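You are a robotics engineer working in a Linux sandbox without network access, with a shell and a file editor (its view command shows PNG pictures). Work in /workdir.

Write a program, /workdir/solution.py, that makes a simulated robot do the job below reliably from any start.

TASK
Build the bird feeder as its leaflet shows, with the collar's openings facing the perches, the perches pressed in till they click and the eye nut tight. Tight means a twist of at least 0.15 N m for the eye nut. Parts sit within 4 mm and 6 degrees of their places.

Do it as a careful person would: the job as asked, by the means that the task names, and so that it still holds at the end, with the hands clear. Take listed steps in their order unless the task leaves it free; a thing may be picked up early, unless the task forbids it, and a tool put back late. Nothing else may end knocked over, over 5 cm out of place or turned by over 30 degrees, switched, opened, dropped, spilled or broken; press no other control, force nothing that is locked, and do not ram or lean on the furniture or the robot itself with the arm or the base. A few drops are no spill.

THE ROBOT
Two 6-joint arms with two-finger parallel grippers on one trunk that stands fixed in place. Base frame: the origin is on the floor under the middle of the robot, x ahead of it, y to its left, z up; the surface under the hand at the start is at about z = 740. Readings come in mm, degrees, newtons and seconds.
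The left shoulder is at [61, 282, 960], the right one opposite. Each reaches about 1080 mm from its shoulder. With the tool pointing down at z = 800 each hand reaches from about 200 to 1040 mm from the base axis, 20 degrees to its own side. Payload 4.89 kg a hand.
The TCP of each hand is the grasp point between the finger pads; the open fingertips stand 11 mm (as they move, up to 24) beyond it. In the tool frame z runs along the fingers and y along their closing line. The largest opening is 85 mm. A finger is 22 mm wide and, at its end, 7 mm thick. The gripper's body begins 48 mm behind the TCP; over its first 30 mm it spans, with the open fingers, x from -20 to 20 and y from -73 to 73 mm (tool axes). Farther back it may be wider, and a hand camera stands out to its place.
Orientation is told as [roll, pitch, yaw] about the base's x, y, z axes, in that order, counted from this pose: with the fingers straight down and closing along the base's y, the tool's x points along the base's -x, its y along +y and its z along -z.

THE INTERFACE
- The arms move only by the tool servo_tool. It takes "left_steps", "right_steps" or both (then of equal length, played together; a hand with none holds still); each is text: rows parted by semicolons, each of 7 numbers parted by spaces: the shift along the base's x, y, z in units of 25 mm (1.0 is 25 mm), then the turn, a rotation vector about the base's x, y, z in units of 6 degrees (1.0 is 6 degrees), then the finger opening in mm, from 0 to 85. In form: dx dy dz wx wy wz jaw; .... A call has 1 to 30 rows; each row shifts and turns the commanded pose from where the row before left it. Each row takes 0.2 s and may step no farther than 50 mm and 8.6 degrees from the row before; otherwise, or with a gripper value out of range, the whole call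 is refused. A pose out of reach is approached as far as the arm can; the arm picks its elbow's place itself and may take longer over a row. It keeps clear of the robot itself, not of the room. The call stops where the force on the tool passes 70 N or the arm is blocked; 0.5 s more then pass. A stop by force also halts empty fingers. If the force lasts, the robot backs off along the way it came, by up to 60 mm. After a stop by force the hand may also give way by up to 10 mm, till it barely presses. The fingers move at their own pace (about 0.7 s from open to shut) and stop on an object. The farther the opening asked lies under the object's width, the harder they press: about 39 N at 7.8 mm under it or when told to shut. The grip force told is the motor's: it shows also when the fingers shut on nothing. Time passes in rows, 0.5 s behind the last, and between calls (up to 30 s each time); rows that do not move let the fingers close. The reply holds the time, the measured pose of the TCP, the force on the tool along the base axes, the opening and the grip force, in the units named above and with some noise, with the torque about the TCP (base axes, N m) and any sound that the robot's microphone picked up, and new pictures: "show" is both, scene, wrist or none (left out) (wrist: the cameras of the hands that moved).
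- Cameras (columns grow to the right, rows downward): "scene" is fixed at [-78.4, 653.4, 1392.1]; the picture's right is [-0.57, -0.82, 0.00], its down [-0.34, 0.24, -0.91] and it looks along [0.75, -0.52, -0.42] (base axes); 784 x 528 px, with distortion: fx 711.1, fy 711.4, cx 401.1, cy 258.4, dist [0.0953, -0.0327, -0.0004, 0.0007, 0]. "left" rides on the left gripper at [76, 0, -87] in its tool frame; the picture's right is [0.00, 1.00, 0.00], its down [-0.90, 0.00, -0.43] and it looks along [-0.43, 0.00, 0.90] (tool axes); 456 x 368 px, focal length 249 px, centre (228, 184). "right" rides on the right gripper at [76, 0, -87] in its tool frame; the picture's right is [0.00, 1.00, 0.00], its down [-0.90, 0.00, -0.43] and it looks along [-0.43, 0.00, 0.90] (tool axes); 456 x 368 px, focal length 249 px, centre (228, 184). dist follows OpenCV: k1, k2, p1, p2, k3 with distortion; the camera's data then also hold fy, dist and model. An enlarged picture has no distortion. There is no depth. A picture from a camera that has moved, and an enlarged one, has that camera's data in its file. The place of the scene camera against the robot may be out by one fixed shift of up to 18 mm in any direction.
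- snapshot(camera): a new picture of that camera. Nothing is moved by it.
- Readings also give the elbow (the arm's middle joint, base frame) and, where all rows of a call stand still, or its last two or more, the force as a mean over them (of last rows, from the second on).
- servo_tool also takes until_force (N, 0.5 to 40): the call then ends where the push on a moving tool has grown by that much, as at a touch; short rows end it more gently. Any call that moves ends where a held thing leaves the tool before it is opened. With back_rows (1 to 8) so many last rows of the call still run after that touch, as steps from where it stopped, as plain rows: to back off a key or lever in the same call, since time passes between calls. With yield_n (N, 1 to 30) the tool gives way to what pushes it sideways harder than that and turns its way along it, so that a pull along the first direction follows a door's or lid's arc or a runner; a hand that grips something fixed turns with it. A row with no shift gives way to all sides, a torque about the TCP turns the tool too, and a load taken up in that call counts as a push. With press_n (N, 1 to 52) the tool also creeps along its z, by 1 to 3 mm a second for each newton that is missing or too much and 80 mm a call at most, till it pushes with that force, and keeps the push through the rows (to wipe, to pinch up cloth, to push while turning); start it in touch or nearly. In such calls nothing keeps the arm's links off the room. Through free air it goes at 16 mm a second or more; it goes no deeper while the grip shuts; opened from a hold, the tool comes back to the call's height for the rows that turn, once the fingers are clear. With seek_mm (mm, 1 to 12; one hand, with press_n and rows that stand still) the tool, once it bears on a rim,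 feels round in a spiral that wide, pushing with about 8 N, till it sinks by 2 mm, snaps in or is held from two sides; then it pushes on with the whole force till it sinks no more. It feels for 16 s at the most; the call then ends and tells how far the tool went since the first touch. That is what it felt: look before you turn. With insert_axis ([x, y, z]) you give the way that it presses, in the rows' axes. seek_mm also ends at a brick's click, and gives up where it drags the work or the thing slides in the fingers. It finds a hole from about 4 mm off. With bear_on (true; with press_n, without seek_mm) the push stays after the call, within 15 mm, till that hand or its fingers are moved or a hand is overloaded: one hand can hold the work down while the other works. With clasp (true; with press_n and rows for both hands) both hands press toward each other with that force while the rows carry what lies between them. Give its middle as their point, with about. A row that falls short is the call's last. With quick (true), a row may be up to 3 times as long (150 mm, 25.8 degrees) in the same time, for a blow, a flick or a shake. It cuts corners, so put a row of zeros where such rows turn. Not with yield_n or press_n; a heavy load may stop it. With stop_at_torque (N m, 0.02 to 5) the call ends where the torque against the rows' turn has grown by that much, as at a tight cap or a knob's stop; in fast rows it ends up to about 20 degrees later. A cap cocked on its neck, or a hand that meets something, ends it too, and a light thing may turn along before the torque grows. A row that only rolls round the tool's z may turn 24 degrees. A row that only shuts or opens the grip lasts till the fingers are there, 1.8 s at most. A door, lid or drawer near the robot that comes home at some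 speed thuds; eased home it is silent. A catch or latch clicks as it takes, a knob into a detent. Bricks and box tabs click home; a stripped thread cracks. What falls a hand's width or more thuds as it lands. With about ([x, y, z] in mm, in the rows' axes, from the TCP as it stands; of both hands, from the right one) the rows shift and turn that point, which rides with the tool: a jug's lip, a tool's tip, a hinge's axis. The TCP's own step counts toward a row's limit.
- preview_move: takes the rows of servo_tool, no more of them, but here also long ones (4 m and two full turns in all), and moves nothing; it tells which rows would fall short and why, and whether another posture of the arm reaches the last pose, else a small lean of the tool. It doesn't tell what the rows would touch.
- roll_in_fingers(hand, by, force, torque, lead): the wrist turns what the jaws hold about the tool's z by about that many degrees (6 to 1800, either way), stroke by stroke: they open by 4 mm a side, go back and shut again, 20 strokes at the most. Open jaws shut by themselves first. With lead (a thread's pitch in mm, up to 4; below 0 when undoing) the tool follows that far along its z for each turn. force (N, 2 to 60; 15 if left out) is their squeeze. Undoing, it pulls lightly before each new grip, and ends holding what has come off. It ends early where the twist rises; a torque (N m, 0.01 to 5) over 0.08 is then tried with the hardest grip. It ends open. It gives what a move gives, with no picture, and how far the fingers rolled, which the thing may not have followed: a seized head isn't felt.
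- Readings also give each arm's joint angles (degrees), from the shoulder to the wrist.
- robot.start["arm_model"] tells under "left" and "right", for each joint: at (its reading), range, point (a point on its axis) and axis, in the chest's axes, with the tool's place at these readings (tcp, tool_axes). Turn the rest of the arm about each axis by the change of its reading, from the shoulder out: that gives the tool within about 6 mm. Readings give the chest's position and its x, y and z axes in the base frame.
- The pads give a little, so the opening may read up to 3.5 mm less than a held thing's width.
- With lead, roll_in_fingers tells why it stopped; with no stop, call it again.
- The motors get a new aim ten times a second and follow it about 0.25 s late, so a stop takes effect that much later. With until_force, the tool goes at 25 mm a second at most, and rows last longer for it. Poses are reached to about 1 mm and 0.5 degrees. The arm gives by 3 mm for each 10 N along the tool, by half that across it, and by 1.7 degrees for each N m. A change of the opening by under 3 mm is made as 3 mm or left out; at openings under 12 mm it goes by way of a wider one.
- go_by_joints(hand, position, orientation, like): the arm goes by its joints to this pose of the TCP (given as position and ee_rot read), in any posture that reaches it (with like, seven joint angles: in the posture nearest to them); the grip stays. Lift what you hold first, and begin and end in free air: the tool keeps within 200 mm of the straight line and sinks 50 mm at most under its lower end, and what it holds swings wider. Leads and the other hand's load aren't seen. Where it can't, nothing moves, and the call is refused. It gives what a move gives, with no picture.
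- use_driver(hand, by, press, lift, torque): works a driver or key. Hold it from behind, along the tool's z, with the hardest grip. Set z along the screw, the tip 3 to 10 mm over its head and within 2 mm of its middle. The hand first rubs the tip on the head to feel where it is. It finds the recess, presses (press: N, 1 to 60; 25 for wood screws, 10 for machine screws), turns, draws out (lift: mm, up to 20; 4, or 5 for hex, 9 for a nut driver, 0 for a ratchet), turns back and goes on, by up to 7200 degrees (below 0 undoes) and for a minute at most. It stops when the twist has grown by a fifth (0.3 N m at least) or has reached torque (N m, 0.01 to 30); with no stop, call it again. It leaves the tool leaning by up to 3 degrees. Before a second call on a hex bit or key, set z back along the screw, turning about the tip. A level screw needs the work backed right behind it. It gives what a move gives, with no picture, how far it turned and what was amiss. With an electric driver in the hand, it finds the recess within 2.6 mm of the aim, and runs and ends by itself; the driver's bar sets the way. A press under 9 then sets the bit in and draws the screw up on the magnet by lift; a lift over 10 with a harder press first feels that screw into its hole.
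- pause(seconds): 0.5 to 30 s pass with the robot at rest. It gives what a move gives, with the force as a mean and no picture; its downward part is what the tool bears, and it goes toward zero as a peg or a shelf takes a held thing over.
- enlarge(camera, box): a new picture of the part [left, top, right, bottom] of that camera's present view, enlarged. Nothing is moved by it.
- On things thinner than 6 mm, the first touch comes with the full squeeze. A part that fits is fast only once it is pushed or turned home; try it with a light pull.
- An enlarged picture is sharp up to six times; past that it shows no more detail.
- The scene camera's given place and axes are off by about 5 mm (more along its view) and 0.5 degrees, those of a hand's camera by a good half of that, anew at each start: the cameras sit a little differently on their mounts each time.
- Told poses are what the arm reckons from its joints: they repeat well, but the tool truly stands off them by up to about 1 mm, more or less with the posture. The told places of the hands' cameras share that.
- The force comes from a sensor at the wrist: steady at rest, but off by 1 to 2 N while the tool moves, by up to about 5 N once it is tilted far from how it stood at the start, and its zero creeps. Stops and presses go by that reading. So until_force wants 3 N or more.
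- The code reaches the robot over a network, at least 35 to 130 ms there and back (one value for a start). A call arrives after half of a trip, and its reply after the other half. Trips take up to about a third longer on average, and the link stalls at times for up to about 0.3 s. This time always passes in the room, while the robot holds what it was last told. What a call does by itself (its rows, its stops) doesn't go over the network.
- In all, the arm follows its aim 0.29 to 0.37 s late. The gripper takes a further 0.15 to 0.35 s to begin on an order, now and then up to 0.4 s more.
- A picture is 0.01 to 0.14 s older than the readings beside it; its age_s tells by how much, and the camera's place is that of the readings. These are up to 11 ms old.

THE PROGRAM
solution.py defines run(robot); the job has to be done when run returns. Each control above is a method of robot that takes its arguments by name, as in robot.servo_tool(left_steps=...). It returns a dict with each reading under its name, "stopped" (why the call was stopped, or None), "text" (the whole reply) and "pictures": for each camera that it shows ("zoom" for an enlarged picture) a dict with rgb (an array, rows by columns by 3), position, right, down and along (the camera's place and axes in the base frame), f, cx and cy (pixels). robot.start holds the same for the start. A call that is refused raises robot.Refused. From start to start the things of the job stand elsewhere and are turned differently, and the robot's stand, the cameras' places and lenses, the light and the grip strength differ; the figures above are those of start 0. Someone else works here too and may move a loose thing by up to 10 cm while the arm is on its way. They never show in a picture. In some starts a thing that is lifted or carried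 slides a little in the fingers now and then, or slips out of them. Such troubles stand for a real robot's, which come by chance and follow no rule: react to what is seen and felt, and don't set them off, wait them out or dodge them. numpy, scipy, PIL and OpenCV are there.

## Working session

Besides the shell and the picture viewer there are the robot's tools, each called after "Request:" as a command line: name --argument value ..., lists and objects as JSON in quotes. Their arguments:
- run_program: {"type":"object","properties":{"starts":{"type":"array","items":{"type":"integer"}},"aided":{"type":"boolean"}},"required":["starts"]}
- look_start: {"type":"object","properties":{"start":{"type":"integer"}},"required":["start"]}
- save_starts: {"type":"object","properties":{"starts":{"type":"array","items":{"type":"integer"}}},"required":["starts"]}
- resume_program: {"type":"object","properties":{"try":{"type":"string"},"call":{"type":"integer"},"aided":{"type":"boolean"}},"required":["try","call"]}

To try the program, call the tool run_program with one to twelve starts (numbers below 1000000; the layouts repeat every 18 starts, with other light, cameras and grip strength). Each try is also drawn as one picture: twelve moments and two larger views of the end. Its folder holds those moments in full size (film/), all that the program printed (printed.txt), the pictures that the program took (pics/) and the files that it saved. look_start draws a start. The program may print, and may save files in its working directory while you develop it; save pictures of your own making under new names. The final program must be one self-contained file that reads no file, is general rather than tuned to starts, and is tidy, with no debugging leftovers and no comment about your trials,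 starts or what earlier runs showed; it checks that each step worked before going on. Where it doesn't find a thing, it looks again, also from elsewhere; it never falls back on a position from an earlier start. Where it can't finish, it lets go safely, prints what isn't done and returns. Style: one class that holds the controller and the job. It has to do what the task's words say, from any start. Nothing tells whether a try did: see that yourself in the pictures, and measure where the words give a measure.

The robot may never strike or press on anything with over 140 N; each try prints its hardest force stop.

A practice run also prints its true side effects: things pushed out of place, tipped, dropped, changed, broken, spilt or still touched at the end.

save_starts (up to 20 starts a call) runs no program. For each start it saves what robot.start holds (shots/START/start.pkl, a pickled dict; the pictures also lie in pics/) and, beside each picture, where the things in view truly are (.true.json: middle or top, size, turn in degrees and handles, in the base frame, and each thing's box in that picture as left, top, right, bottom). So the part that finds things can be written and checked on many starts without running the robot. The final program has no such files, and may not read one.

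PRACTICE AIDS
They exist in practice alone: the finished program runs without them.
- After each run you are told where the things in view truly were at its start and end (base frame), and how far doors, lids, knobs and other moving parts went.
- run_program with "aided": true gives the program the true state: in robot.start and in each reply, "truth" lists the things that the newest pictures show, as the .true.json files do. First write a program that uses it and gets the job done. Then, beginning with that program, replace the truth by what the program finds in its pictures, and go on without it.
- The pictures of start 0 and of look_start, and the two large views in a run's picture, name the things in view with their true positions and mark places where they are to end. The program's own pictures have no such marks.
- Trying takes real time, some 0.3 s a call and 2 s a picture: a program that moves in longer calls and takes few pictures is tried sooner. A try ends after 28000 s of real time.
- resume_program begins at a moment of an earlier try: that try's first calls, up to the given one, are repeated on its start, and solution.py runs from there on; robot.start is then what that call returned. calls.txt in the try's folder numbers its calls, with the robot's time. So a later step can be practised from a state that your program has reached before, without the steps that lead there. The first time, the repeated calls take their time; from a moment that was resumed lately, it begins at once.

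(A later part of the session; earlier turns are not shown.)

```bash
cd /workdir; cat src/a_head.py src/b_arm.py
```

```text
"""Builds the bird feeder as its leaflet shows.

Lengths are in mm and angles in degrees. A pose is a 4 x 4 matrix; a part's own frame has
its origin in the middle of its underside and its z along its axis.
"""
import itertools
from types import SimpleNamespace

import cv2
import numpy as np
from scipy.spatial.transform import Rotation


def pose(position=(0, 0, 0), turn=(0, 0, 0)):
    """The pose at a position, turned by a rotation vector."""
    matrix = np.eye(4)
    matrix[:3, :3] = cv2.Rodrigues(np.radians(np.array(turn, float)))[0]
    matrix[:3, 3] = position
    return matrix


def inverse(place):
    return np.linalg.inv(place)


def carry(place, points):
    """Points of a frame, told in the frame that its pose is told in."""
    return np.asarray(points, float) @ place[:3, :3].T + place[:3, 3]


def raised(place, height):
    return pose((0, 0, height)) @ place


def turn_of(place):
    """The rotation vector of a pose."""
    return Rotation.from_matrix(place[:3, :3]).as_rotvec(degrees=True)


def yaw_of(place):
    return np.degrees(np.arctan2(-place[0, 1], place[1, 1]))


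def bearing_of(direction):
    return np.degrees(np.arctan2(direction[1], direction[0]))


def tilt_of(place):
    return np.degrees(np.arctan2(np.hypot(*place[:2, 2]), place[2, 2]))


def upright(place):
    return place[2, 2] > .9


def heading_of(place, rest):
    """The yaw of a part that stands on an end, or the way that the axis of a lying one points."""
    return bearing_of(place[:, 2]) if rest[0] % 180 else yaw_of(place)


def nearest_rest(rests, place):
    return min(rests, key=lambda rest: abs(rest[0] - tilt_of(place)))


def wrapped(angle, period=360):
    return (angle + period / 2) % period - period / 2


def sine(angle):
    return np.sin(np.radians(angle))


def cosine(angle):
    return np.cos(np.radians(angle))


def tool_pose(position, angles):
    """The tool's pose for a position and the roll, pitch and yaw that the robot tells."""
    matrix = pose(position)
    matrix[:3, :3] = Rotation.from_euler('xyz', angles, degrees=True).as_matrix() * (-1, 1, -1)
    return matrix


def angles_of(tool):
    """The roll, pitch and yaw of a tool pose."""
    return np.degrees(np.arctan2((tool[2, 1], tool[2, 0], -tool[1, 0]),
                                 (-tool[2, 2], np.hypot(*tool[:2, 0]), -tool[0, 0])))


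def circle(radius, height, count=48, x=0):
    angles = np.arange(count) * 360 / count
    return np.c_[x + radius * cosine(angles), radius * sine(angles), np.full(count, height)]


def hull(*profile, place=pose(), count=48):
    """The corners of a convex solid of revolution, from its (radius, height) profile."""
    return carry(place, np.vstack([circle(radius, height, count) for radius, height in profile]))


def skin(*profile, place=pose()):
    """Points some 7 mm apart on the surface that a (radius, height) profile sweeps."""
    stations = [profile[-1]]
    for start, end in zip(profile, profile[1:]):
        count = int(np.hypot(*np.subtract(end, start)) / 7) + 1
        stations.extend(np.linspace(start, end, count, endpoint=False))
    return carry(place, np.vstack([circle(r, z, int(r * .9) + 3) for r, z in stations]))


def describe(**figures):
    """A kind of part.

    colour, solids, bore, creases and underside give its looks and surface its bulk. rests
    lists how it can lie, as (tilt, yaw after which it looks the same, height over the table).
    Upright, it is gripped across width, depth behind the fingertips, which stay above its
    height floor, with the tool leaning by one of leans; otherwise at one of its pinches,
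    each (point, turn of the fingers from across its axis, width). seat is its height in the
    feeder and entry its height when it first meets the feeder.
    """
    part = SimpleNamespace(**{'bore': (), 'creases': (), 'underside': (), 'pinches': (),
                              'flat': False, 'keyed': False, 'entry': ROD_TIP, **figures})
    part.corners = np.vstack(part.solids)
    part.radius = np.hypot(*part.surface[:, :2].T).max()
    part.height = part.surface[:, 2].max()
    part.middle = np.array([0, 0, (part.corners[:, 2].min() + part.corners[:, 2].max()) / 2])
    return part


ROW_UNITS = (25, 25, 25, 6, 6, 6)
TIME_LIMIT = 2400
TIGHT = .15
ROD_TIP = 178
NUT_HOME = 168
SOCKET_OFFSET = 58
PERCH_BAR = pose((0, 0, 30), (90, 0, 0))
NUT_EYE = [pose((0, 0, 27), (30 * k, 0, 0)) @ pose((0, 12, 0)) for k in range(12)]
PARTS = {
    'dish': describe(
        colour='green', solids=[hull((77.8, 16), count=96)], keyed=True,
        creases=[circle(74.3, 16, 96), circle(34, 10)]
        + [circle(r, 19, 20, side * SOCKET_OFFSET) for r in (9, 4) for side in (1, -1)],
        surface=np.vstack([skin((78, 0), (78, 16), (74, 16), (70, 6), (36, 6), (34, 10)),
                           skin((3, 10), (3, ROD_TIP))]
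                          + [skin((9, 6), (9, 19), (4, 19), place=pose((x, 0, 0)))
                             for x in (SOCKET_OFFSET, -SOCKET_OFFSET)]),
        rests=[(0, 0, 0)], width=6, depth=12, floor=150, leans=(30, 20, 40), seat=0),
    'cone': describe(
        colour='yellow',
        solids=[hull((19.5, 0), (19.5, 4.4), (9, 17.5)), hull((9, 17.5), (9, 28))],
        creases=[circle(9, 28, 24), circle(4, 28, 16)],
        surface=skin((19.5, 0), (19.5, 4.4), (9, 17.5), (9, 28)),
        rests=[(0, 0, 0), (114, 360, 0)],
        width=18, depth=8, floor=16.4, leans=(38, 43), seat=6,
        pinches=[((0, 0, 23), 0, 18)]),
    'collar': describe(
        colour='red', solids=[hull((28.9, 0), (28.9, 40))], keyed=True,
        bore=[circle(22, 0), circle(22, 28), circle(26.8, 40)], creases=[circle(28.9, 40)],
        underside=[circle(28.9, 0), circle(22, 0)],
        surface=skin((29, 0), (29, 40)), rests=[(0, 0, 0), (90, 180, 0)],
        width=58, depth=10, floor=17.3, leans=(38, 43), seat=6,
        pinches=[((0, 0, 24), 0, 58)]),
    'perch': describe(
        colour='black', keyed=True, flat=True,
        solids=[hull((4.8, -30), (5.9, -29), (5.9, 29), (4.8, 30), place=PERCH_BAR, count=24),
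                hull((6.9, 10), (6.9, 30), count=24), hull((3.5, 0), (3.5, 10), count=12)],
        surface=np.vstack([skin((6, -30), (6, 30), place=PERCH_BAR),
                           skin((3.5, 0), (3.5, 10), (7, 10), (7, 30))]),
        rests=[(0, 180, 6), (90, 360, 0), (109, 360, 0)],
        width=14, depth=7, floor=18.4, leans=(30, 38, -30, -38), seat=11, entry=19,
        pinches=[((0, 0, 30), 0, 60), ((0, 0, 12), 0, 14),
                 ((0, 19, 30), 90, 12), ((0, -19, 30), 90, 12)]),
    'tube': describe(
        colour='pale', solids=[hull((25, 0), (25, 100))],
        bore=[circle(22, 0), circle(22, 100)], creases=[circle(25, 100), circle(25, 0)],
        surface=skin((25, 0), (25, 100)), rests=[(0, 0, 0), (90, 180, 0)],
        width=50, depth=14, floor=70, leans=(30, 38, 45), seat=34,
        pinches=[((0, 0, 70), 0, 50), ((0, 0, 35), 0, 50)]),
    'top': describe(
        colour='red', solids=[hull((29, 0), (29, 13), (28, 14))], creases=[circle(4, 14, 16)],
        surface=skin((29, 0), (29, 14), (4, 14)), rests=[(0, 0, 0), (90, 180, 0)],
        underside=[circle(29, 0), circle(25.6, 0)],
        width=58, depth=7, floor=2, leans=(25, 32, 38), seat=126,
        pinches=[((0, 0, 13), 0, 58)]),
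    'roof': describe(
        colour='green',
        solids=[hull((60, 0), (60, 3.4), (14, 25), count=72), hull((14, 25), (14, 37))],
        creases=[circle(14, 37, 32), circle(4, 37, 16)],
        surface=skin((60, 0), (60, 3.4), (14, 25), (14, 37)), rests=[(0, 0, 0)],
        width=27, depth=7, floor=25.7, leans=(20, 28, 35), seat=131,
        pinches=[((0, 0, 31), 0, 27)]),
    'nut': describe(
        colour='yellow', flat=True,
        solids=[hull((12.5, 0), (12.5, 12), (5, 16), count=32)]
        + [hull((2.4, -3.6), (2.4, 3.6), place=piece, count=10) for piece in NUT_EYE],
        surface=np.vstack([skin((12.5, 0), (12.5, 12), (5, 16))]
                          + [skin((2.4, 0), place=piece) for piece in NUT_EYE]),
        rests=[(108.5, 360, 0), (0, 180, 0)],
        width=5, depth=8, floor=19, leans=(0, 20, -20, 35, -35), seat=174,
        pinches=[((0, 0, 7), 0, 25)]),
}
ORDER = ('cone', 'collar', 'perch 1', 'perch 2', 'tube', 'top', 'roof', 'nut')
HANDS = ('left', 'right')
PROBES = sorted(((1.4 * step + .7 * row, 1.2 * row, 0) for step in range(-6, 7)
                 for row in range(-3, 4)), key=lambda at: np.hypot(at[0] / 1.5, at[1]))[1:31]


def other_hand(hand):
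    return HANDS[hand == 'left']


def part_of(name):
    return PARTS[name.split()[0]]


def fingertip(gap):
    """How far the fingertips stand beyond the TCP."""
    return np.sqrt(57 ** 2 - (gap / 2 - 5) ** 2) - 33


def hand_boxes(gap):
    """Boxes round the pad, finger, link, palm, body, plug and camera, for y >= 0."""
    tip, y = fingertip(gap), gap / 2
    return np.array([[(-11, y, tip - 20), (11, y + 8, tip)],
                     [(-13.5, y, tip - 40), (13.5, y + 15, tip - 20)],
                     [(-19, max(y - 12, min(y + 1, 8)), -46), (19, y + 28, tip - 38)],
                     [(-20, 0, -100), (20, max(66, y + 32), -46)],
                     [(-38, 0, -145), (38, 42, -100)],
                     [(-57, 0, -125), (-33, 20, -85)],
                     [(35, 0, -132), (101, 16, -84)]])


class FeederBuilder:
    """Finds the parts with the hand cameras and puts them together."""

    def __init__(self, robot):
        self.robot = robot
        self.reading = robot.start
        self.clicks = 0
        self.tight = False
        self.troubled = False
        self.dish_moves = 0
        self.sway = 0
        self.table = 740.
        self.arms = {hand: self.describe_arm(hand) for hand in HANDS}
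        self.places = {}
        self.mounted = {}
        self.fallen = set()
        self.block = np.empty((0, 3))
        self.holes = []
        self.clutter = np.empty((0, 3))
        self.cells = np.stack(np.meshgrid(np.arange(400., 1300, 10), np.arange(-800., 700, 10),
                                          indexing='ij'), -1)
        self.room = np.zeros(self.cells.shape[:2])

    # ---- The arms

    def describe_arm(self, hand):
        model, picture = self.reading['arm_model'][hand], self.reading['pictures'][hand]
        points, across = np.array(model['point']), np.array(model['axis'][1])
        flat = points - np.outer(points @ across, across)
        lengths = np.linalg.norm(np.diff(flat[[1, 3, 4, 6]], axis=0), axis=1)
        return SimpleNamespace(
            base=points[0] + self.reading['chest position'], upper=lengths[0], fore=lengths[1],
            link=abs((points[6] - points[5]) @ model['axis'][5]),
            tool=abs((model['tcp'] - points[5]) @ model['axis'][6]),
            offset=(points[6] - points[0]) @ across,
            mount=inverse(self.measured(hand)) @ self.told_camera(picture), correction=pose(),
            lens=(picture['f'], np.array([picture['cx'], picture['cy']]), picture['rgb'].shape),
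            wood=np.array([.11, .22, 5.2]), aim=self.measured(hand), jaw=85., load=None)

    def measured(self, hand):
        return tool_pose(self.reading[hand + '_position'], self.reading[hand + '_ee_rot'])

    def gap(self, hand):
        return self.reading[hand + '_finger_gap']

    def force(self, hand):
        return np.array(self.reading.get(hand + '_mean force', self.reading[hand + '_ft_force']))

    def use(self, control, **arguments):
        """Uses a control of the robot, and counts the clicks that are heard."""
        try:
            reply = getattr(self.robot, control)(**arguments)
        except self.robot.Refused as refusal:
            raise RuntimeError(f'the robot refused: {refusal}') from refusal
        self.clicks += any(word in str(reply.get('heard')) for word in ('snap', 'click'))
        return reply

    def servo(self, hand, steps, **options):
        """Plays steps (shift in mm, turn in degrees); tells whether they ran to their end."""
        arm = self.arms[hand]
        rows = [' '.join(f'{value:.4f}' for value in (*np.divide(step, ROW_UNITS), arm.jaw))
                for step in steps]
        for first in range(0, len(rows), 30):
            options[hand + '_steps'] = ';'.join(rows[first:first + 30])
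            self.reading = self.use('servo_tool', **options)
            if self.reading['stopped']:
                arm.aim = self.measured(hand)
                return False
        return True

    @staticmethod
    def between(start, end, step, turn=8.):
        """Tool poses from start to end, no farther apart than step and turn."""
        first, last = np.r_[start[:3, 3], angles_of(start)], np.r_[end[:3, 3], angles_of(end)]
        change = np.abs(last - first)
        count = int(max(np.linalg.norm(change[:3]) / step,
                        np.hypot(change[4], change[3] + change[5]) / turn)) + 1
        return [tool_pose(row[:3], row[3:]) for row in np.linspace(first, last, count + 1)]

    def glide(self, hand, target, step=35., rest=0, via=(), **options):
        """Moves the tool to a pose in straight lines; tells whether it got there without a stop."""
        arm = self.arms[hand]
        path = [arm.aim]
        for stop in (*via, target):
            path += self.between(path[-1], stop, step, 8.3)[1:]
        steps = [np.r_[after[:3, 3] - before[:3, 3], turn_of(after @ inverse(before))]
                 for before, after in zip(path, path[1:])]
        if not self.servo(hand, steps + [np.zeros(6)] * rest, **options):
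            return False
        arm.aim, reached = target.copy(), self.measured(hand)
        if np.linalg.norm(self.force(hand)) < 3:
            if np.linalg.norm(reached[:3, 3] - target[:3, 3]) > 1.2:
                arm.aim[:3, 3] = reached[:3, 3]
            if np.linalg.norm(turn_of(reached @ inverse(target))) > 1.2:
                arm.aim[:3, :3] = reached[:3, :3]
        return True

    def move(self, hand, target, step=35., rest=1, via=()):
        """Moves through free air."""
        arrived = self.glide(hand, target, step, rest, via)
        self.check_hold(hand)
        if not arrived:
            raise RuntimeError(f'the {hand} arm was stopped: {self.reading["stopped"]}')

    def set_jaw(self, hand, opening):
        self.arms[hand].jaw = min(opening, 85)
        self.servo(hand, [np.zeros(6)] * 4)

    def check_hold(self, hand):
        arm = self.arms[hand]
        if arm.load and self.gap(hand) < arm.load.width - min(4, arm.load.width / 2):
            load, arm.load = arm.load, None
            self.places[load.name] = self.settled(load.name, self.measured(hand) @ load.grip)
            self.fallen.add(load.name)
            raise RuntimeError(f'the {load.name} slipped out of the fingers')

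    def links(self, hand, tool):
        """The reach and the roll that a pose leaves to spare, and the axes of the links."""
        arm, ahead = self.arms[hand], tool[:3, 2]
        wrist = tool[:3, 3] - arm.tool * ahead - arm.base
        bearing = np.degrees(np.arctan2(wrist[1], wrist[0]) - np.arcsin(
            np.clip(arm.offset / np.hypot(*wrist[:2]), -1, 1)))
        out = np.array([cosine(bearing), sine(bearing), 0])
        across = np.array([-out[1], out[0], 0])
        link = np.array([-ahead[2] * across[1], ahead[2] * across[0], ahead @ out])
        link /= np.linalg.norm(link)
        joint = wrist - arm.link * link
        span = np.hypot(joint @ out, joint[2])
        bend = (arm.upper ** 2 + span ** 2 - arm.fore ** 2) / (2 * arm.upper * span)
        slope = np.arctan2(joint[2], joint @ out) + np.arccos(min(bend, 1))
        elbow = arm.upper * (np.cos(slope) * out + (0, 0, np.sin(slope)))
        roll = np.degrees(np.arctan2(link @ tool[:3, 1], -link @ tool[:3, 0]))
        roll = max(abs(roll), abs(bearing - yaw_of(tool)))
        side = arm.offset * across
        axes = np.array([(elbow, joint - side), (joint - 1.1 * side, joint),
                         (joint - 15 * link, wrist), (wrist - 15 * ahead, wrist + 70 * ahead)])
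        return arm.upper + arm.fore - span, 168 - roll, axes + arm.base

    def clearances(self, hand, tool, gap, cloud, load=None):
        """The room that is left round the hand's boxes, the arm's links and the load."""
        axes = self.links(hand, tool)[2]
        near = carry(inverse(tool), cloud)
        near = near[np.einsum('ij,ij->i', near, near) < 220 ** 2]
        low, high = hand_boxes(gap).transpose(1, 0, 2)
        folded = np.c_[near[:, 0], np.abs(near[:, 1]), near[:, 2]][:, None]
        outside = np.maximum(np.maximum(low - folded, folded - high), 0)
        boxes = np.sqrt(np.einsum('ijk,ijk->ij', outside, outside).min(0, initial=1e4))
        up = tool[2, :3]
        bottoms = (np.minimum(low * up, high * up) @ (1, 0, 1) - high[:, 1] * abs(up[1])
                   + tool[2, 3] - self.table)
        offsets = cloud[cloud[:, 2] > axes[..., 2].min() - 110][:, None] - axes[:, 0]
        along = axes[:, 1] - axes[:, 0]
        share = np.clip((offsets * along).sum(2) / (along * along).sum(1), 0, 1)
        links = np.linalg.norm(offsets - share[..., None] * along, axis=2).min(0, initial=200)
        links = np.minimum(links, axes[..., 2].min(1) - self.table) - 52
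        room = np.r_[np.minimum(boxes, bottoms) - (1, 1, 2, 4, 4, 4, 4), links]
        if load:
            part, local = part_of(load.name), carry(inverse(load.grip), near)
            apart = np.maximum(np.hypot(*local[:, :2].T) - part.radius,
                               np.abs(local[:, 2] - part.height / 2) - part.height / 2)
            bottom = carry(tool @ load.grip, part.surface)[:, 2].min() - self.table
            room = np.r_[room, min(apart.min(initial=100), bottom)]
        return room

    def strain(self, hand, tool, gap, cloud, rise=0):
        """How awkward a pose and the way straight up from it are; infinite if impossible."""
        reach, roll, _ = self.links(hand, tool)
        reach = min(reach, self.links(hand, raised(tool, rise))[0])
        if reach < 4 or roll < 0:
            return np.inf
        least = np.inf
        for height in np.linspace(0, rise, int(rise / 35) + 1 + (rise > 0)):
            least = np.minimum(least, self.clearances(hand, raised(tool, height), gap, cloud))
            if least.min() <= 0:
                return np.inf
        crowding = (1.5 / (least[:2] + 2)).sum() + 12 / (least[2:].min() + 3)
        return crowding + 20 / reach + ((168 - roll) / 120) ** 2

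    def obstacles(self, without=None):
        """Points on everything that stands on the table, but for one part and what it bears."""
        return np.vstack([self.block, self.clutter] + [
            carry(place, part_of(name).surface) for name, place in self.things(without).items()])

    def things(self, without=None):
        """The poses of all parts that are not in a hand."""
        gone = {without, *(arm.load.name for arm in self.arms.values() if arm.load)}
        if 'dish' in gone:
            gone.update(self.mounted)
        seats = {name: self.places['dish'] @ seat for name, seat in self.mounted.items()}
        return {name: place for name, place in {**self.places, **seats}.items() if name not in gone}

    def within_reach(self, hand, tool):
        """The pose, drawn toward the shoulder as far as it takes to reach it."""
        inward = (self.arms[hand].base - tool[:3, 3]) * (1, 1, 0)
        while self.links(hand, tool)[0] < 3.5:
            tool = pose(inward / np.linalg.norm(inward) * 6) @ tool
        return tool

    def route(self, hand, start, end, step):
        """Tool poses from start to end, straight but for where that is out of reach."""
        return [self.within_reach(hand, tool) for tool in self.between(start, end, step)]

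    def travel(self, hand, target, opening=None):
        """Takes a hand up, over everything in its way, and down to a pose with a new opening."""
        arm = self.arms[hand]
        self.park(other_hand(hand))
        cloud, gap = self.obstacles(), self.gap(hand) if opening is None else opening
        step, margins = (25, (20, 12, 6)) if arm.load else (35, (35, 20, 10))

        def clear(start, end, gap, margin, load=None):
            return all(self.clearances(hand, tool, gap, cloud, load).min() > margin
                       for tool in self.route(hand, start, end, step))

        lowest, widest = min(arm.aim[2, 3], target[2, 3]), max(gap, self.gap(hand))
        for margin, level in itertools.product(margins, lowest + np.arange(0, 350, 25)):
            first, second = (raised(end, max(level - end[2, 3], 0)) for end in (arm.aim, target))
            if clear(first, second, widest, margin, arm.load) and clear(second, target, gap, -1):
                break
        else:
            raise RuntimeError(f'the {hand} hand finds no free way')
        for start, end in ((arm.aim, first), (first, second), (second, target)):
            if end is second and opening is not None:
                arm.jaw = opening
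            if end is target and opening is not None and abs(self.gap(hand) - opening) > 4:
                self.set_jaw(hand, opening)
            if np.abs(end - start).max() > .01:
                path = self.route(hand, start, end, step)
                self.move(hand, path[-1], step + 8, 1, path[1:-1])

    def park(self, hand):
        """Draws a hand back to its own side, above everything on the table."""
        arm = self.arms[hand]
        home = tool_pose((430, arm.base[1] * 1.1, self.table + 330), (0, 0, 0))
        if np.linalg.norm(arm.aim[:3, 3] - home[:3, 3]) > 20:
            rise = self.table + 300 - arm.aim[2, 3]
            if rise > 10:
                path = self.route(hand, arm.aim, raised(arm.aim, rise), 40)
                self.move(hand, path[-1], 48, 0, path[1:-1])
            self.move(hand, home, 48, 0, self.route(hand, arm.aim, home, 40)[1:-1])
```

```bash
cd /workdir; cat src/e_plan.py
```

```text
    # ---- Planning

    def at_rest(self, name, place):
        """Whether a part rests on the table, or stands in the block, in one of its usual ways."""
        part = part_of(name)
        rest, lowest = nearest_rest(part.rests, place), carry(place, part.surface)[:, 2].min()
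        return (abs(tilt_of(place) - rest[0]) < 8 and abs(lowest - self.table - rest[2]) < 5
                and not (part.flat and abs(place[2, 1]) > .14))

    def upright_grasps(self, name, place):
        """The ways to take an upright part."""
        part = part_of(name)
        floor = NUT_HOME + 1.5 if name == 'dish' and 'roof' in self.mounted else part.floor
        opening = self.letting_go(name, part.width) if name in self.mounted else part.width + 24
        yaws = yaw_of(place) + np.array([90, -90]) if part.flat else np.arange(-150, 151, 15)
        for yaw, (rank, lean) in itertools.product(yaws, enumerate(part.leans)):
            point = (0, 0, floor + part.depth * cosine(lean) + 11 * sine(abs(lean)))
            tool = tool_pose(carry(place, point), (0, -lean, wrapped(yaw)))
            yield SimpleNamespace(
                cost=.4 * rank, point=point, width=part.width, opening=opening,
                tool=tool @ pose((0, 0, part.depth - fingertip(part.width))))

    def fallen_grasps(self, name, place):
        """The ways to take a part that lies on its side or stands on its head."""
        part, lying = part_of(name), place[2, 2] > -.97
        ground = max(carry(place, part.surface)[:, 2].min() - 1.5, self.table)
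        yaws = bearing_of(place[:, 2]) + np.array([0, 180]) if lying else np.arange(-90, 91, 30)
        spins = (0, 20, -20) if lying and not part.flat else (0,)
        for (rank, (point, turn, width)), yaw, lean, spin, play in itertools.product(
                enumerate(part.pinches), yaws, (-50, -44, -36, -20, 0, 20, 36, 44), spins, (24, 11)):
            middle = carry(place, point)
            headroom = middle[2] - ground - 1.8 - 11 * sine(abs(lean))
            depth = np.clip(headroom / cosine(lean), 5, 9)
            middle[2] += max(depth * cosine(lean) - headroom, 0)
            tool = tool_pose((0, 0, 0), (0, -lean, wrapped(yaw + turn)))
            tool = pose(middle, spin * place[:3, 2]) @ tool
            yield SimpleNamespace(
                cost=rank + abs(spin) / 20 + 24 / play - 1, point=point, width=width,
                opening=width + play, tool=tool @ pose((0, 0, depth - fingertip(width))))

    def holding(self, name, grip, goal):
        """The tool pose that holds a part at a goal. On the table it may be left to tip upright."""
        tool = goal @ inverse(grip)
        _, pitch, yaw = angles_of(tool)
        up = tool[2, :3]
        lean = np.degrees(np.arctan2(-up[0], -up[2]))
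        allowed = np.clip(lean, -48, 44)
        if abs(up[1]) > .45:
            return None
        if lean == allowed:
            return tool
        if abs(lean - allowed) > 28 or name != 'nut':
            return None
        tool = tool_pose((0, 0, 0), (0, -allowed, yaw))
        place = tool @ grip
        tool[:3, 3] = goal[:3, 3] - (*place[:2, 3], carry(place, part_of(name).corners)[:, 2].min())
        lowest = carry(tool, [(x, 0, fingertip(25)) for x in (-11, 11)])[:, 2].min()
        return raised(tool, max(self.table + 1.5 - lowest, 0))

    def plan(self, name, place, goals, hands=HANDS):
        """The easiest way to take a part from a pose to one of the goals, or None.

        A goal is a cost, a pose of the part and the height from which it is lowered there.
        """
        if not goals:
            return None
        cloud, top = self.obstacles(name), carry(place, part_of(name).surface)[:, 2].max()
        picks, best, known = [], None, {}
        grasps = self.upright_grasps if upright(place) else self.fallen_grasps
        for grasp, hand in itertools.product(grasps(name, place), hands):
            tips = carry(grasp.tool, [(x, 0, fingertip(grasp.width)) for x in (-11, 11)])
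            pick = SimpleNamespace(**vars(grasp), hand=hand, rise=top + 12 - tips[:, 2].min())
            pick.opening = min(pick.opening, 85)
            pick.cost += (self.strain(hand, pick.tool, pick.opening, cloud, pick.rise)
                          + 10 * abs(pick.tool[:3, 1] @ place[:3, 2]) * upright(place))
            picks.append(pick)
        for pick in sorted(picks, key=lambda pick: pick.cost):
            grip, opening = inverse(pick.tool) @ place, self.letting_go(name, pick.width)
            for extra, goal, drop in goals:
                if pick.cost + extra >= (best.cost if best else np.inf):
                    continue
                there = self.holding(name, grip, goal)
                if there is None or (name == 'nut' and drop > 25 and there[2, 2] > -.99):
                    continue
                key = (pick.hand, opening, *np.round(np.r_[there[:3, 3] / 2, angles_of(there)]))
                if key not in known:
                    known[key] = self.strain(pick.hand, there, opening, cloud, drop)
                cost = pick.cost + extra + known[key] + abs(yaw_of(there) - yaw_of(pick.tool)) / 150
                if cost < (best.cost if best else np.inf):
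                    best = SimpleNamespace(**{**vars(pick), 'cost': cost}, goal=goal, drop=drop,
                                           final=True)
        return best

    @staticmethod
    def letting_go(name, width):
        """The opening with which a part is let go."""
        return width + (8 if name.startswith('perch') else 14)

    def seats(self, name):
        """The goals that are a part's place in the feeder."""
        part, dish = part_of(name), self.places['dish']
        drop = part.entry - part.seat + (25 if part.entry == ROD_TIP else 35)
        places = [dish @ pose((0, 0, part.seat))]
        if name.startswith('perch'):
            taken = [seat[0, 3] for other, seat in self.mounted.items() if other.startswith('perch')]
            places = [places[0] @ pose((x, 0, 0)) for x in (SOCKET_OFFSET, -SOCKET_OFFSET)
                      if not any(x * other > 0 for other in taken)]
        yaws = yaw_of(dish) + np.array([0, 180]) if part.keyed else np.arange(-180, 180, 15)
        return [(0, pose(place[:3, 3], (0, 0, yaw)), drop) for place in places for yaw in yaws]

    def mounting(self, name, place, hands=HANDS):
        """The easiest way to take a part from a pose straight to its place in the feeder."""
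        if not self.at_rest(name, place) or not (upright(place) or name.startswith('perch')):
            return None
        if name == 'nut':
            hands = [hand for hand in hands if self.screwing_room(hand, self.places['dish']) > 8]
        return self.plan(name, place, self.seats(name), hands)

    def screwing_room(self, hand, dish):
        """The reach that an arm has to spare with its tool upright over the rod."""
        return self.links(hand, tool_pose(carry(dish, (0, 0, ROD_TIP + 60)), (0, 0, 0)))[0]

    def free_spots(self, name):
        """Points of the table for a part, each with its room and its distance from the edges."""
        part = part_of(name)
        free = self.room > part.radius + 25
        spots, cloud = self.cells[free], self.obstacles(name)[::3, :2]
        room = np.array([np.linalg.norm(cloud - spot, axis=1).min() for spot in spots]) - part.radius
        return np.c_[spots, np.full(len(spots), self.table)], room, self.room[free]

    def better_spots(self, name, shun=None):
        """Some spots of the table near a part that are free and easy to reach, the best first."""
        spots, room, inside = self.free_spots(name)
        users = [hand for hand in HANDS
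                 if name != 'nut' or self.screwing_room(hand, self.places['dish']) > 8] or HANDS
        distances = np.array([np.linalg.norm(spots - self.arms[hand].base, axis=1)
                              for hand in users])
        costs = (np.linalg.norm(spots - self.places[name][:3, 3], axis=1) / 250
                 + 40 / np.clip(room, 1, 90) + np.maximum(140 - inside, 0) / 45
                 + np.maximum(distances.min(0) - 790, 0) / 40
                 + np.maximum(distances.max(0) - 870, 0) / 80)
        if shun is not None:
            room[np.linalg.norm(spots - shun, axis=1) < 170] = 0
        chosen = []
        for index in np.argsort(costs):
            if room[index] > 25 and len(chosen) < 8 and all(
                    np.linalg.norm(spots[index] - spot) > 50 for spot in chosen):
                chosen.append(spots[index])
        return chosen

    def staging(self, name, shun=None):
        """A way to stand a part where it is easier to take, or else to lay it down turned."""
        part, place, spots = part_of(name), self.places[name], self.better_spots(name, shun)
        holes = self.holes if upright(place) or self.at_rest(name, place) else []
        for spot in holes if name.startswith('perch') else spots:
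            ways = [self.mounting(name, pose(spot, (0, 0, yaw)))
                    for yaw in range(0, 180 if part.keyed or part.flat else 1, 30)]
            goals = [(way.cost * (len(ways) > 1), pose(spot, (0, 0, yaw)), 25)
                     for yaw in range(0, 360, 15 if upright(place) else 30)
                     if (way := ways[yaw // 30 % len(ways)])]
            if way := self.plan(name, place, goals):
                return way
        lying = [rest for rest in part.rests if rest[0] % 180]
        if upright(place) or not lying:
            return None
        rest = nearest_rest(lying, place)
        return self.plan(name, place, [
            (rank / 2 + abs(yaw - 180) / 30, self.resting(part, rest, yaw, spot), 25)
            for rank, spot in enumerate(spots) for yaw in range(120, 241, 15)
            if np.linalg.norm(spot - place[:3, 3]) > 80 or not self.at_rest(name, place)
            or abs(wrapped(yaw - heading_of(place, rest))) > 20])

    def next_move(self, name):
        """The way to a part's place in the feeder, or first to a better place on the table."""
        way = self.mounting(name, self.places[name])
        if not (way and way.cost < 9):
            other = self.staging(name)
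            if other and not (way and way.cost < other.cost):
                other.final = False
                return other
        return way

    def can_finish(self, dish, easily=True):
        """Goes through the job in thought: whether it can be done with the dish at a pose."""
        if max(self.screwing_room(hand, dish) for hand in HANDS) < (20 if easily else 10):
            return False
        known = self.places, self.mounted
        self.places, self.mounted = {**self.places, 'dish': dish}, dict(self.mounted)
        try:
            for name in [name for name in ORDER if name in known[0] and name not in known[1]]:
                place = self.places[name]
                if not (self.at_rest(name, place) and (upright(place) or name == 'nut')):
                    del self.places[name]
                    continue
                for _ in range(3):
                    way = self.next_move(name)
                    if not way or (easily and way.cost > 8):
                        return False
                    self.places[name] = way.goal
                    if way.final:
                        break
                self.mounted[name] = inverse(dish) @ self.places.pop(name)
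            return True
        finally:
            self.places, self.mounted = known

    def dish_goal(self):
        """The nearest free pose of the dish in which the arms can finish the feeder, or None."""
        dish = self.places['dish']
        turns = (0,) if 'perch 2' in self.mounted else (0, -25, 25, -55, 55, 90)
        options = sorted(
            ((np.linalg.norm(spot - dish[:3, 3]) / 40 + abs(turn) / 30 + 10 / room, turn, spot)
             for spot, room, _ in zip(*self.free_spots('dish')) for turn in turns
             if room > 12 and max(self.screwing_room(hand, pose(spot)) for hand in HANDS) > 26),
            key=lambda option: option[0])
        tried = []
        for _, turn, spot in options:
            if len(tried) < 16 and not any(
                    turn == other and np.linalg.norm(spot - there) < 35 for other, there in tried):
                tried.append((turn, spot))
                goal = pose(spot, (0, 0, yaw_of(dish) + turn))
                if self.plan('dish', dish, [(0, goal, 15)]) and self.can_finish(goal):
                    return goal
        if tried and max(self.screwing_room(hand, dish) for hand in HANDS) < 10:
            return pose(tried[0][1], (0, 0, yaw_of(dish)))
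        return None
```

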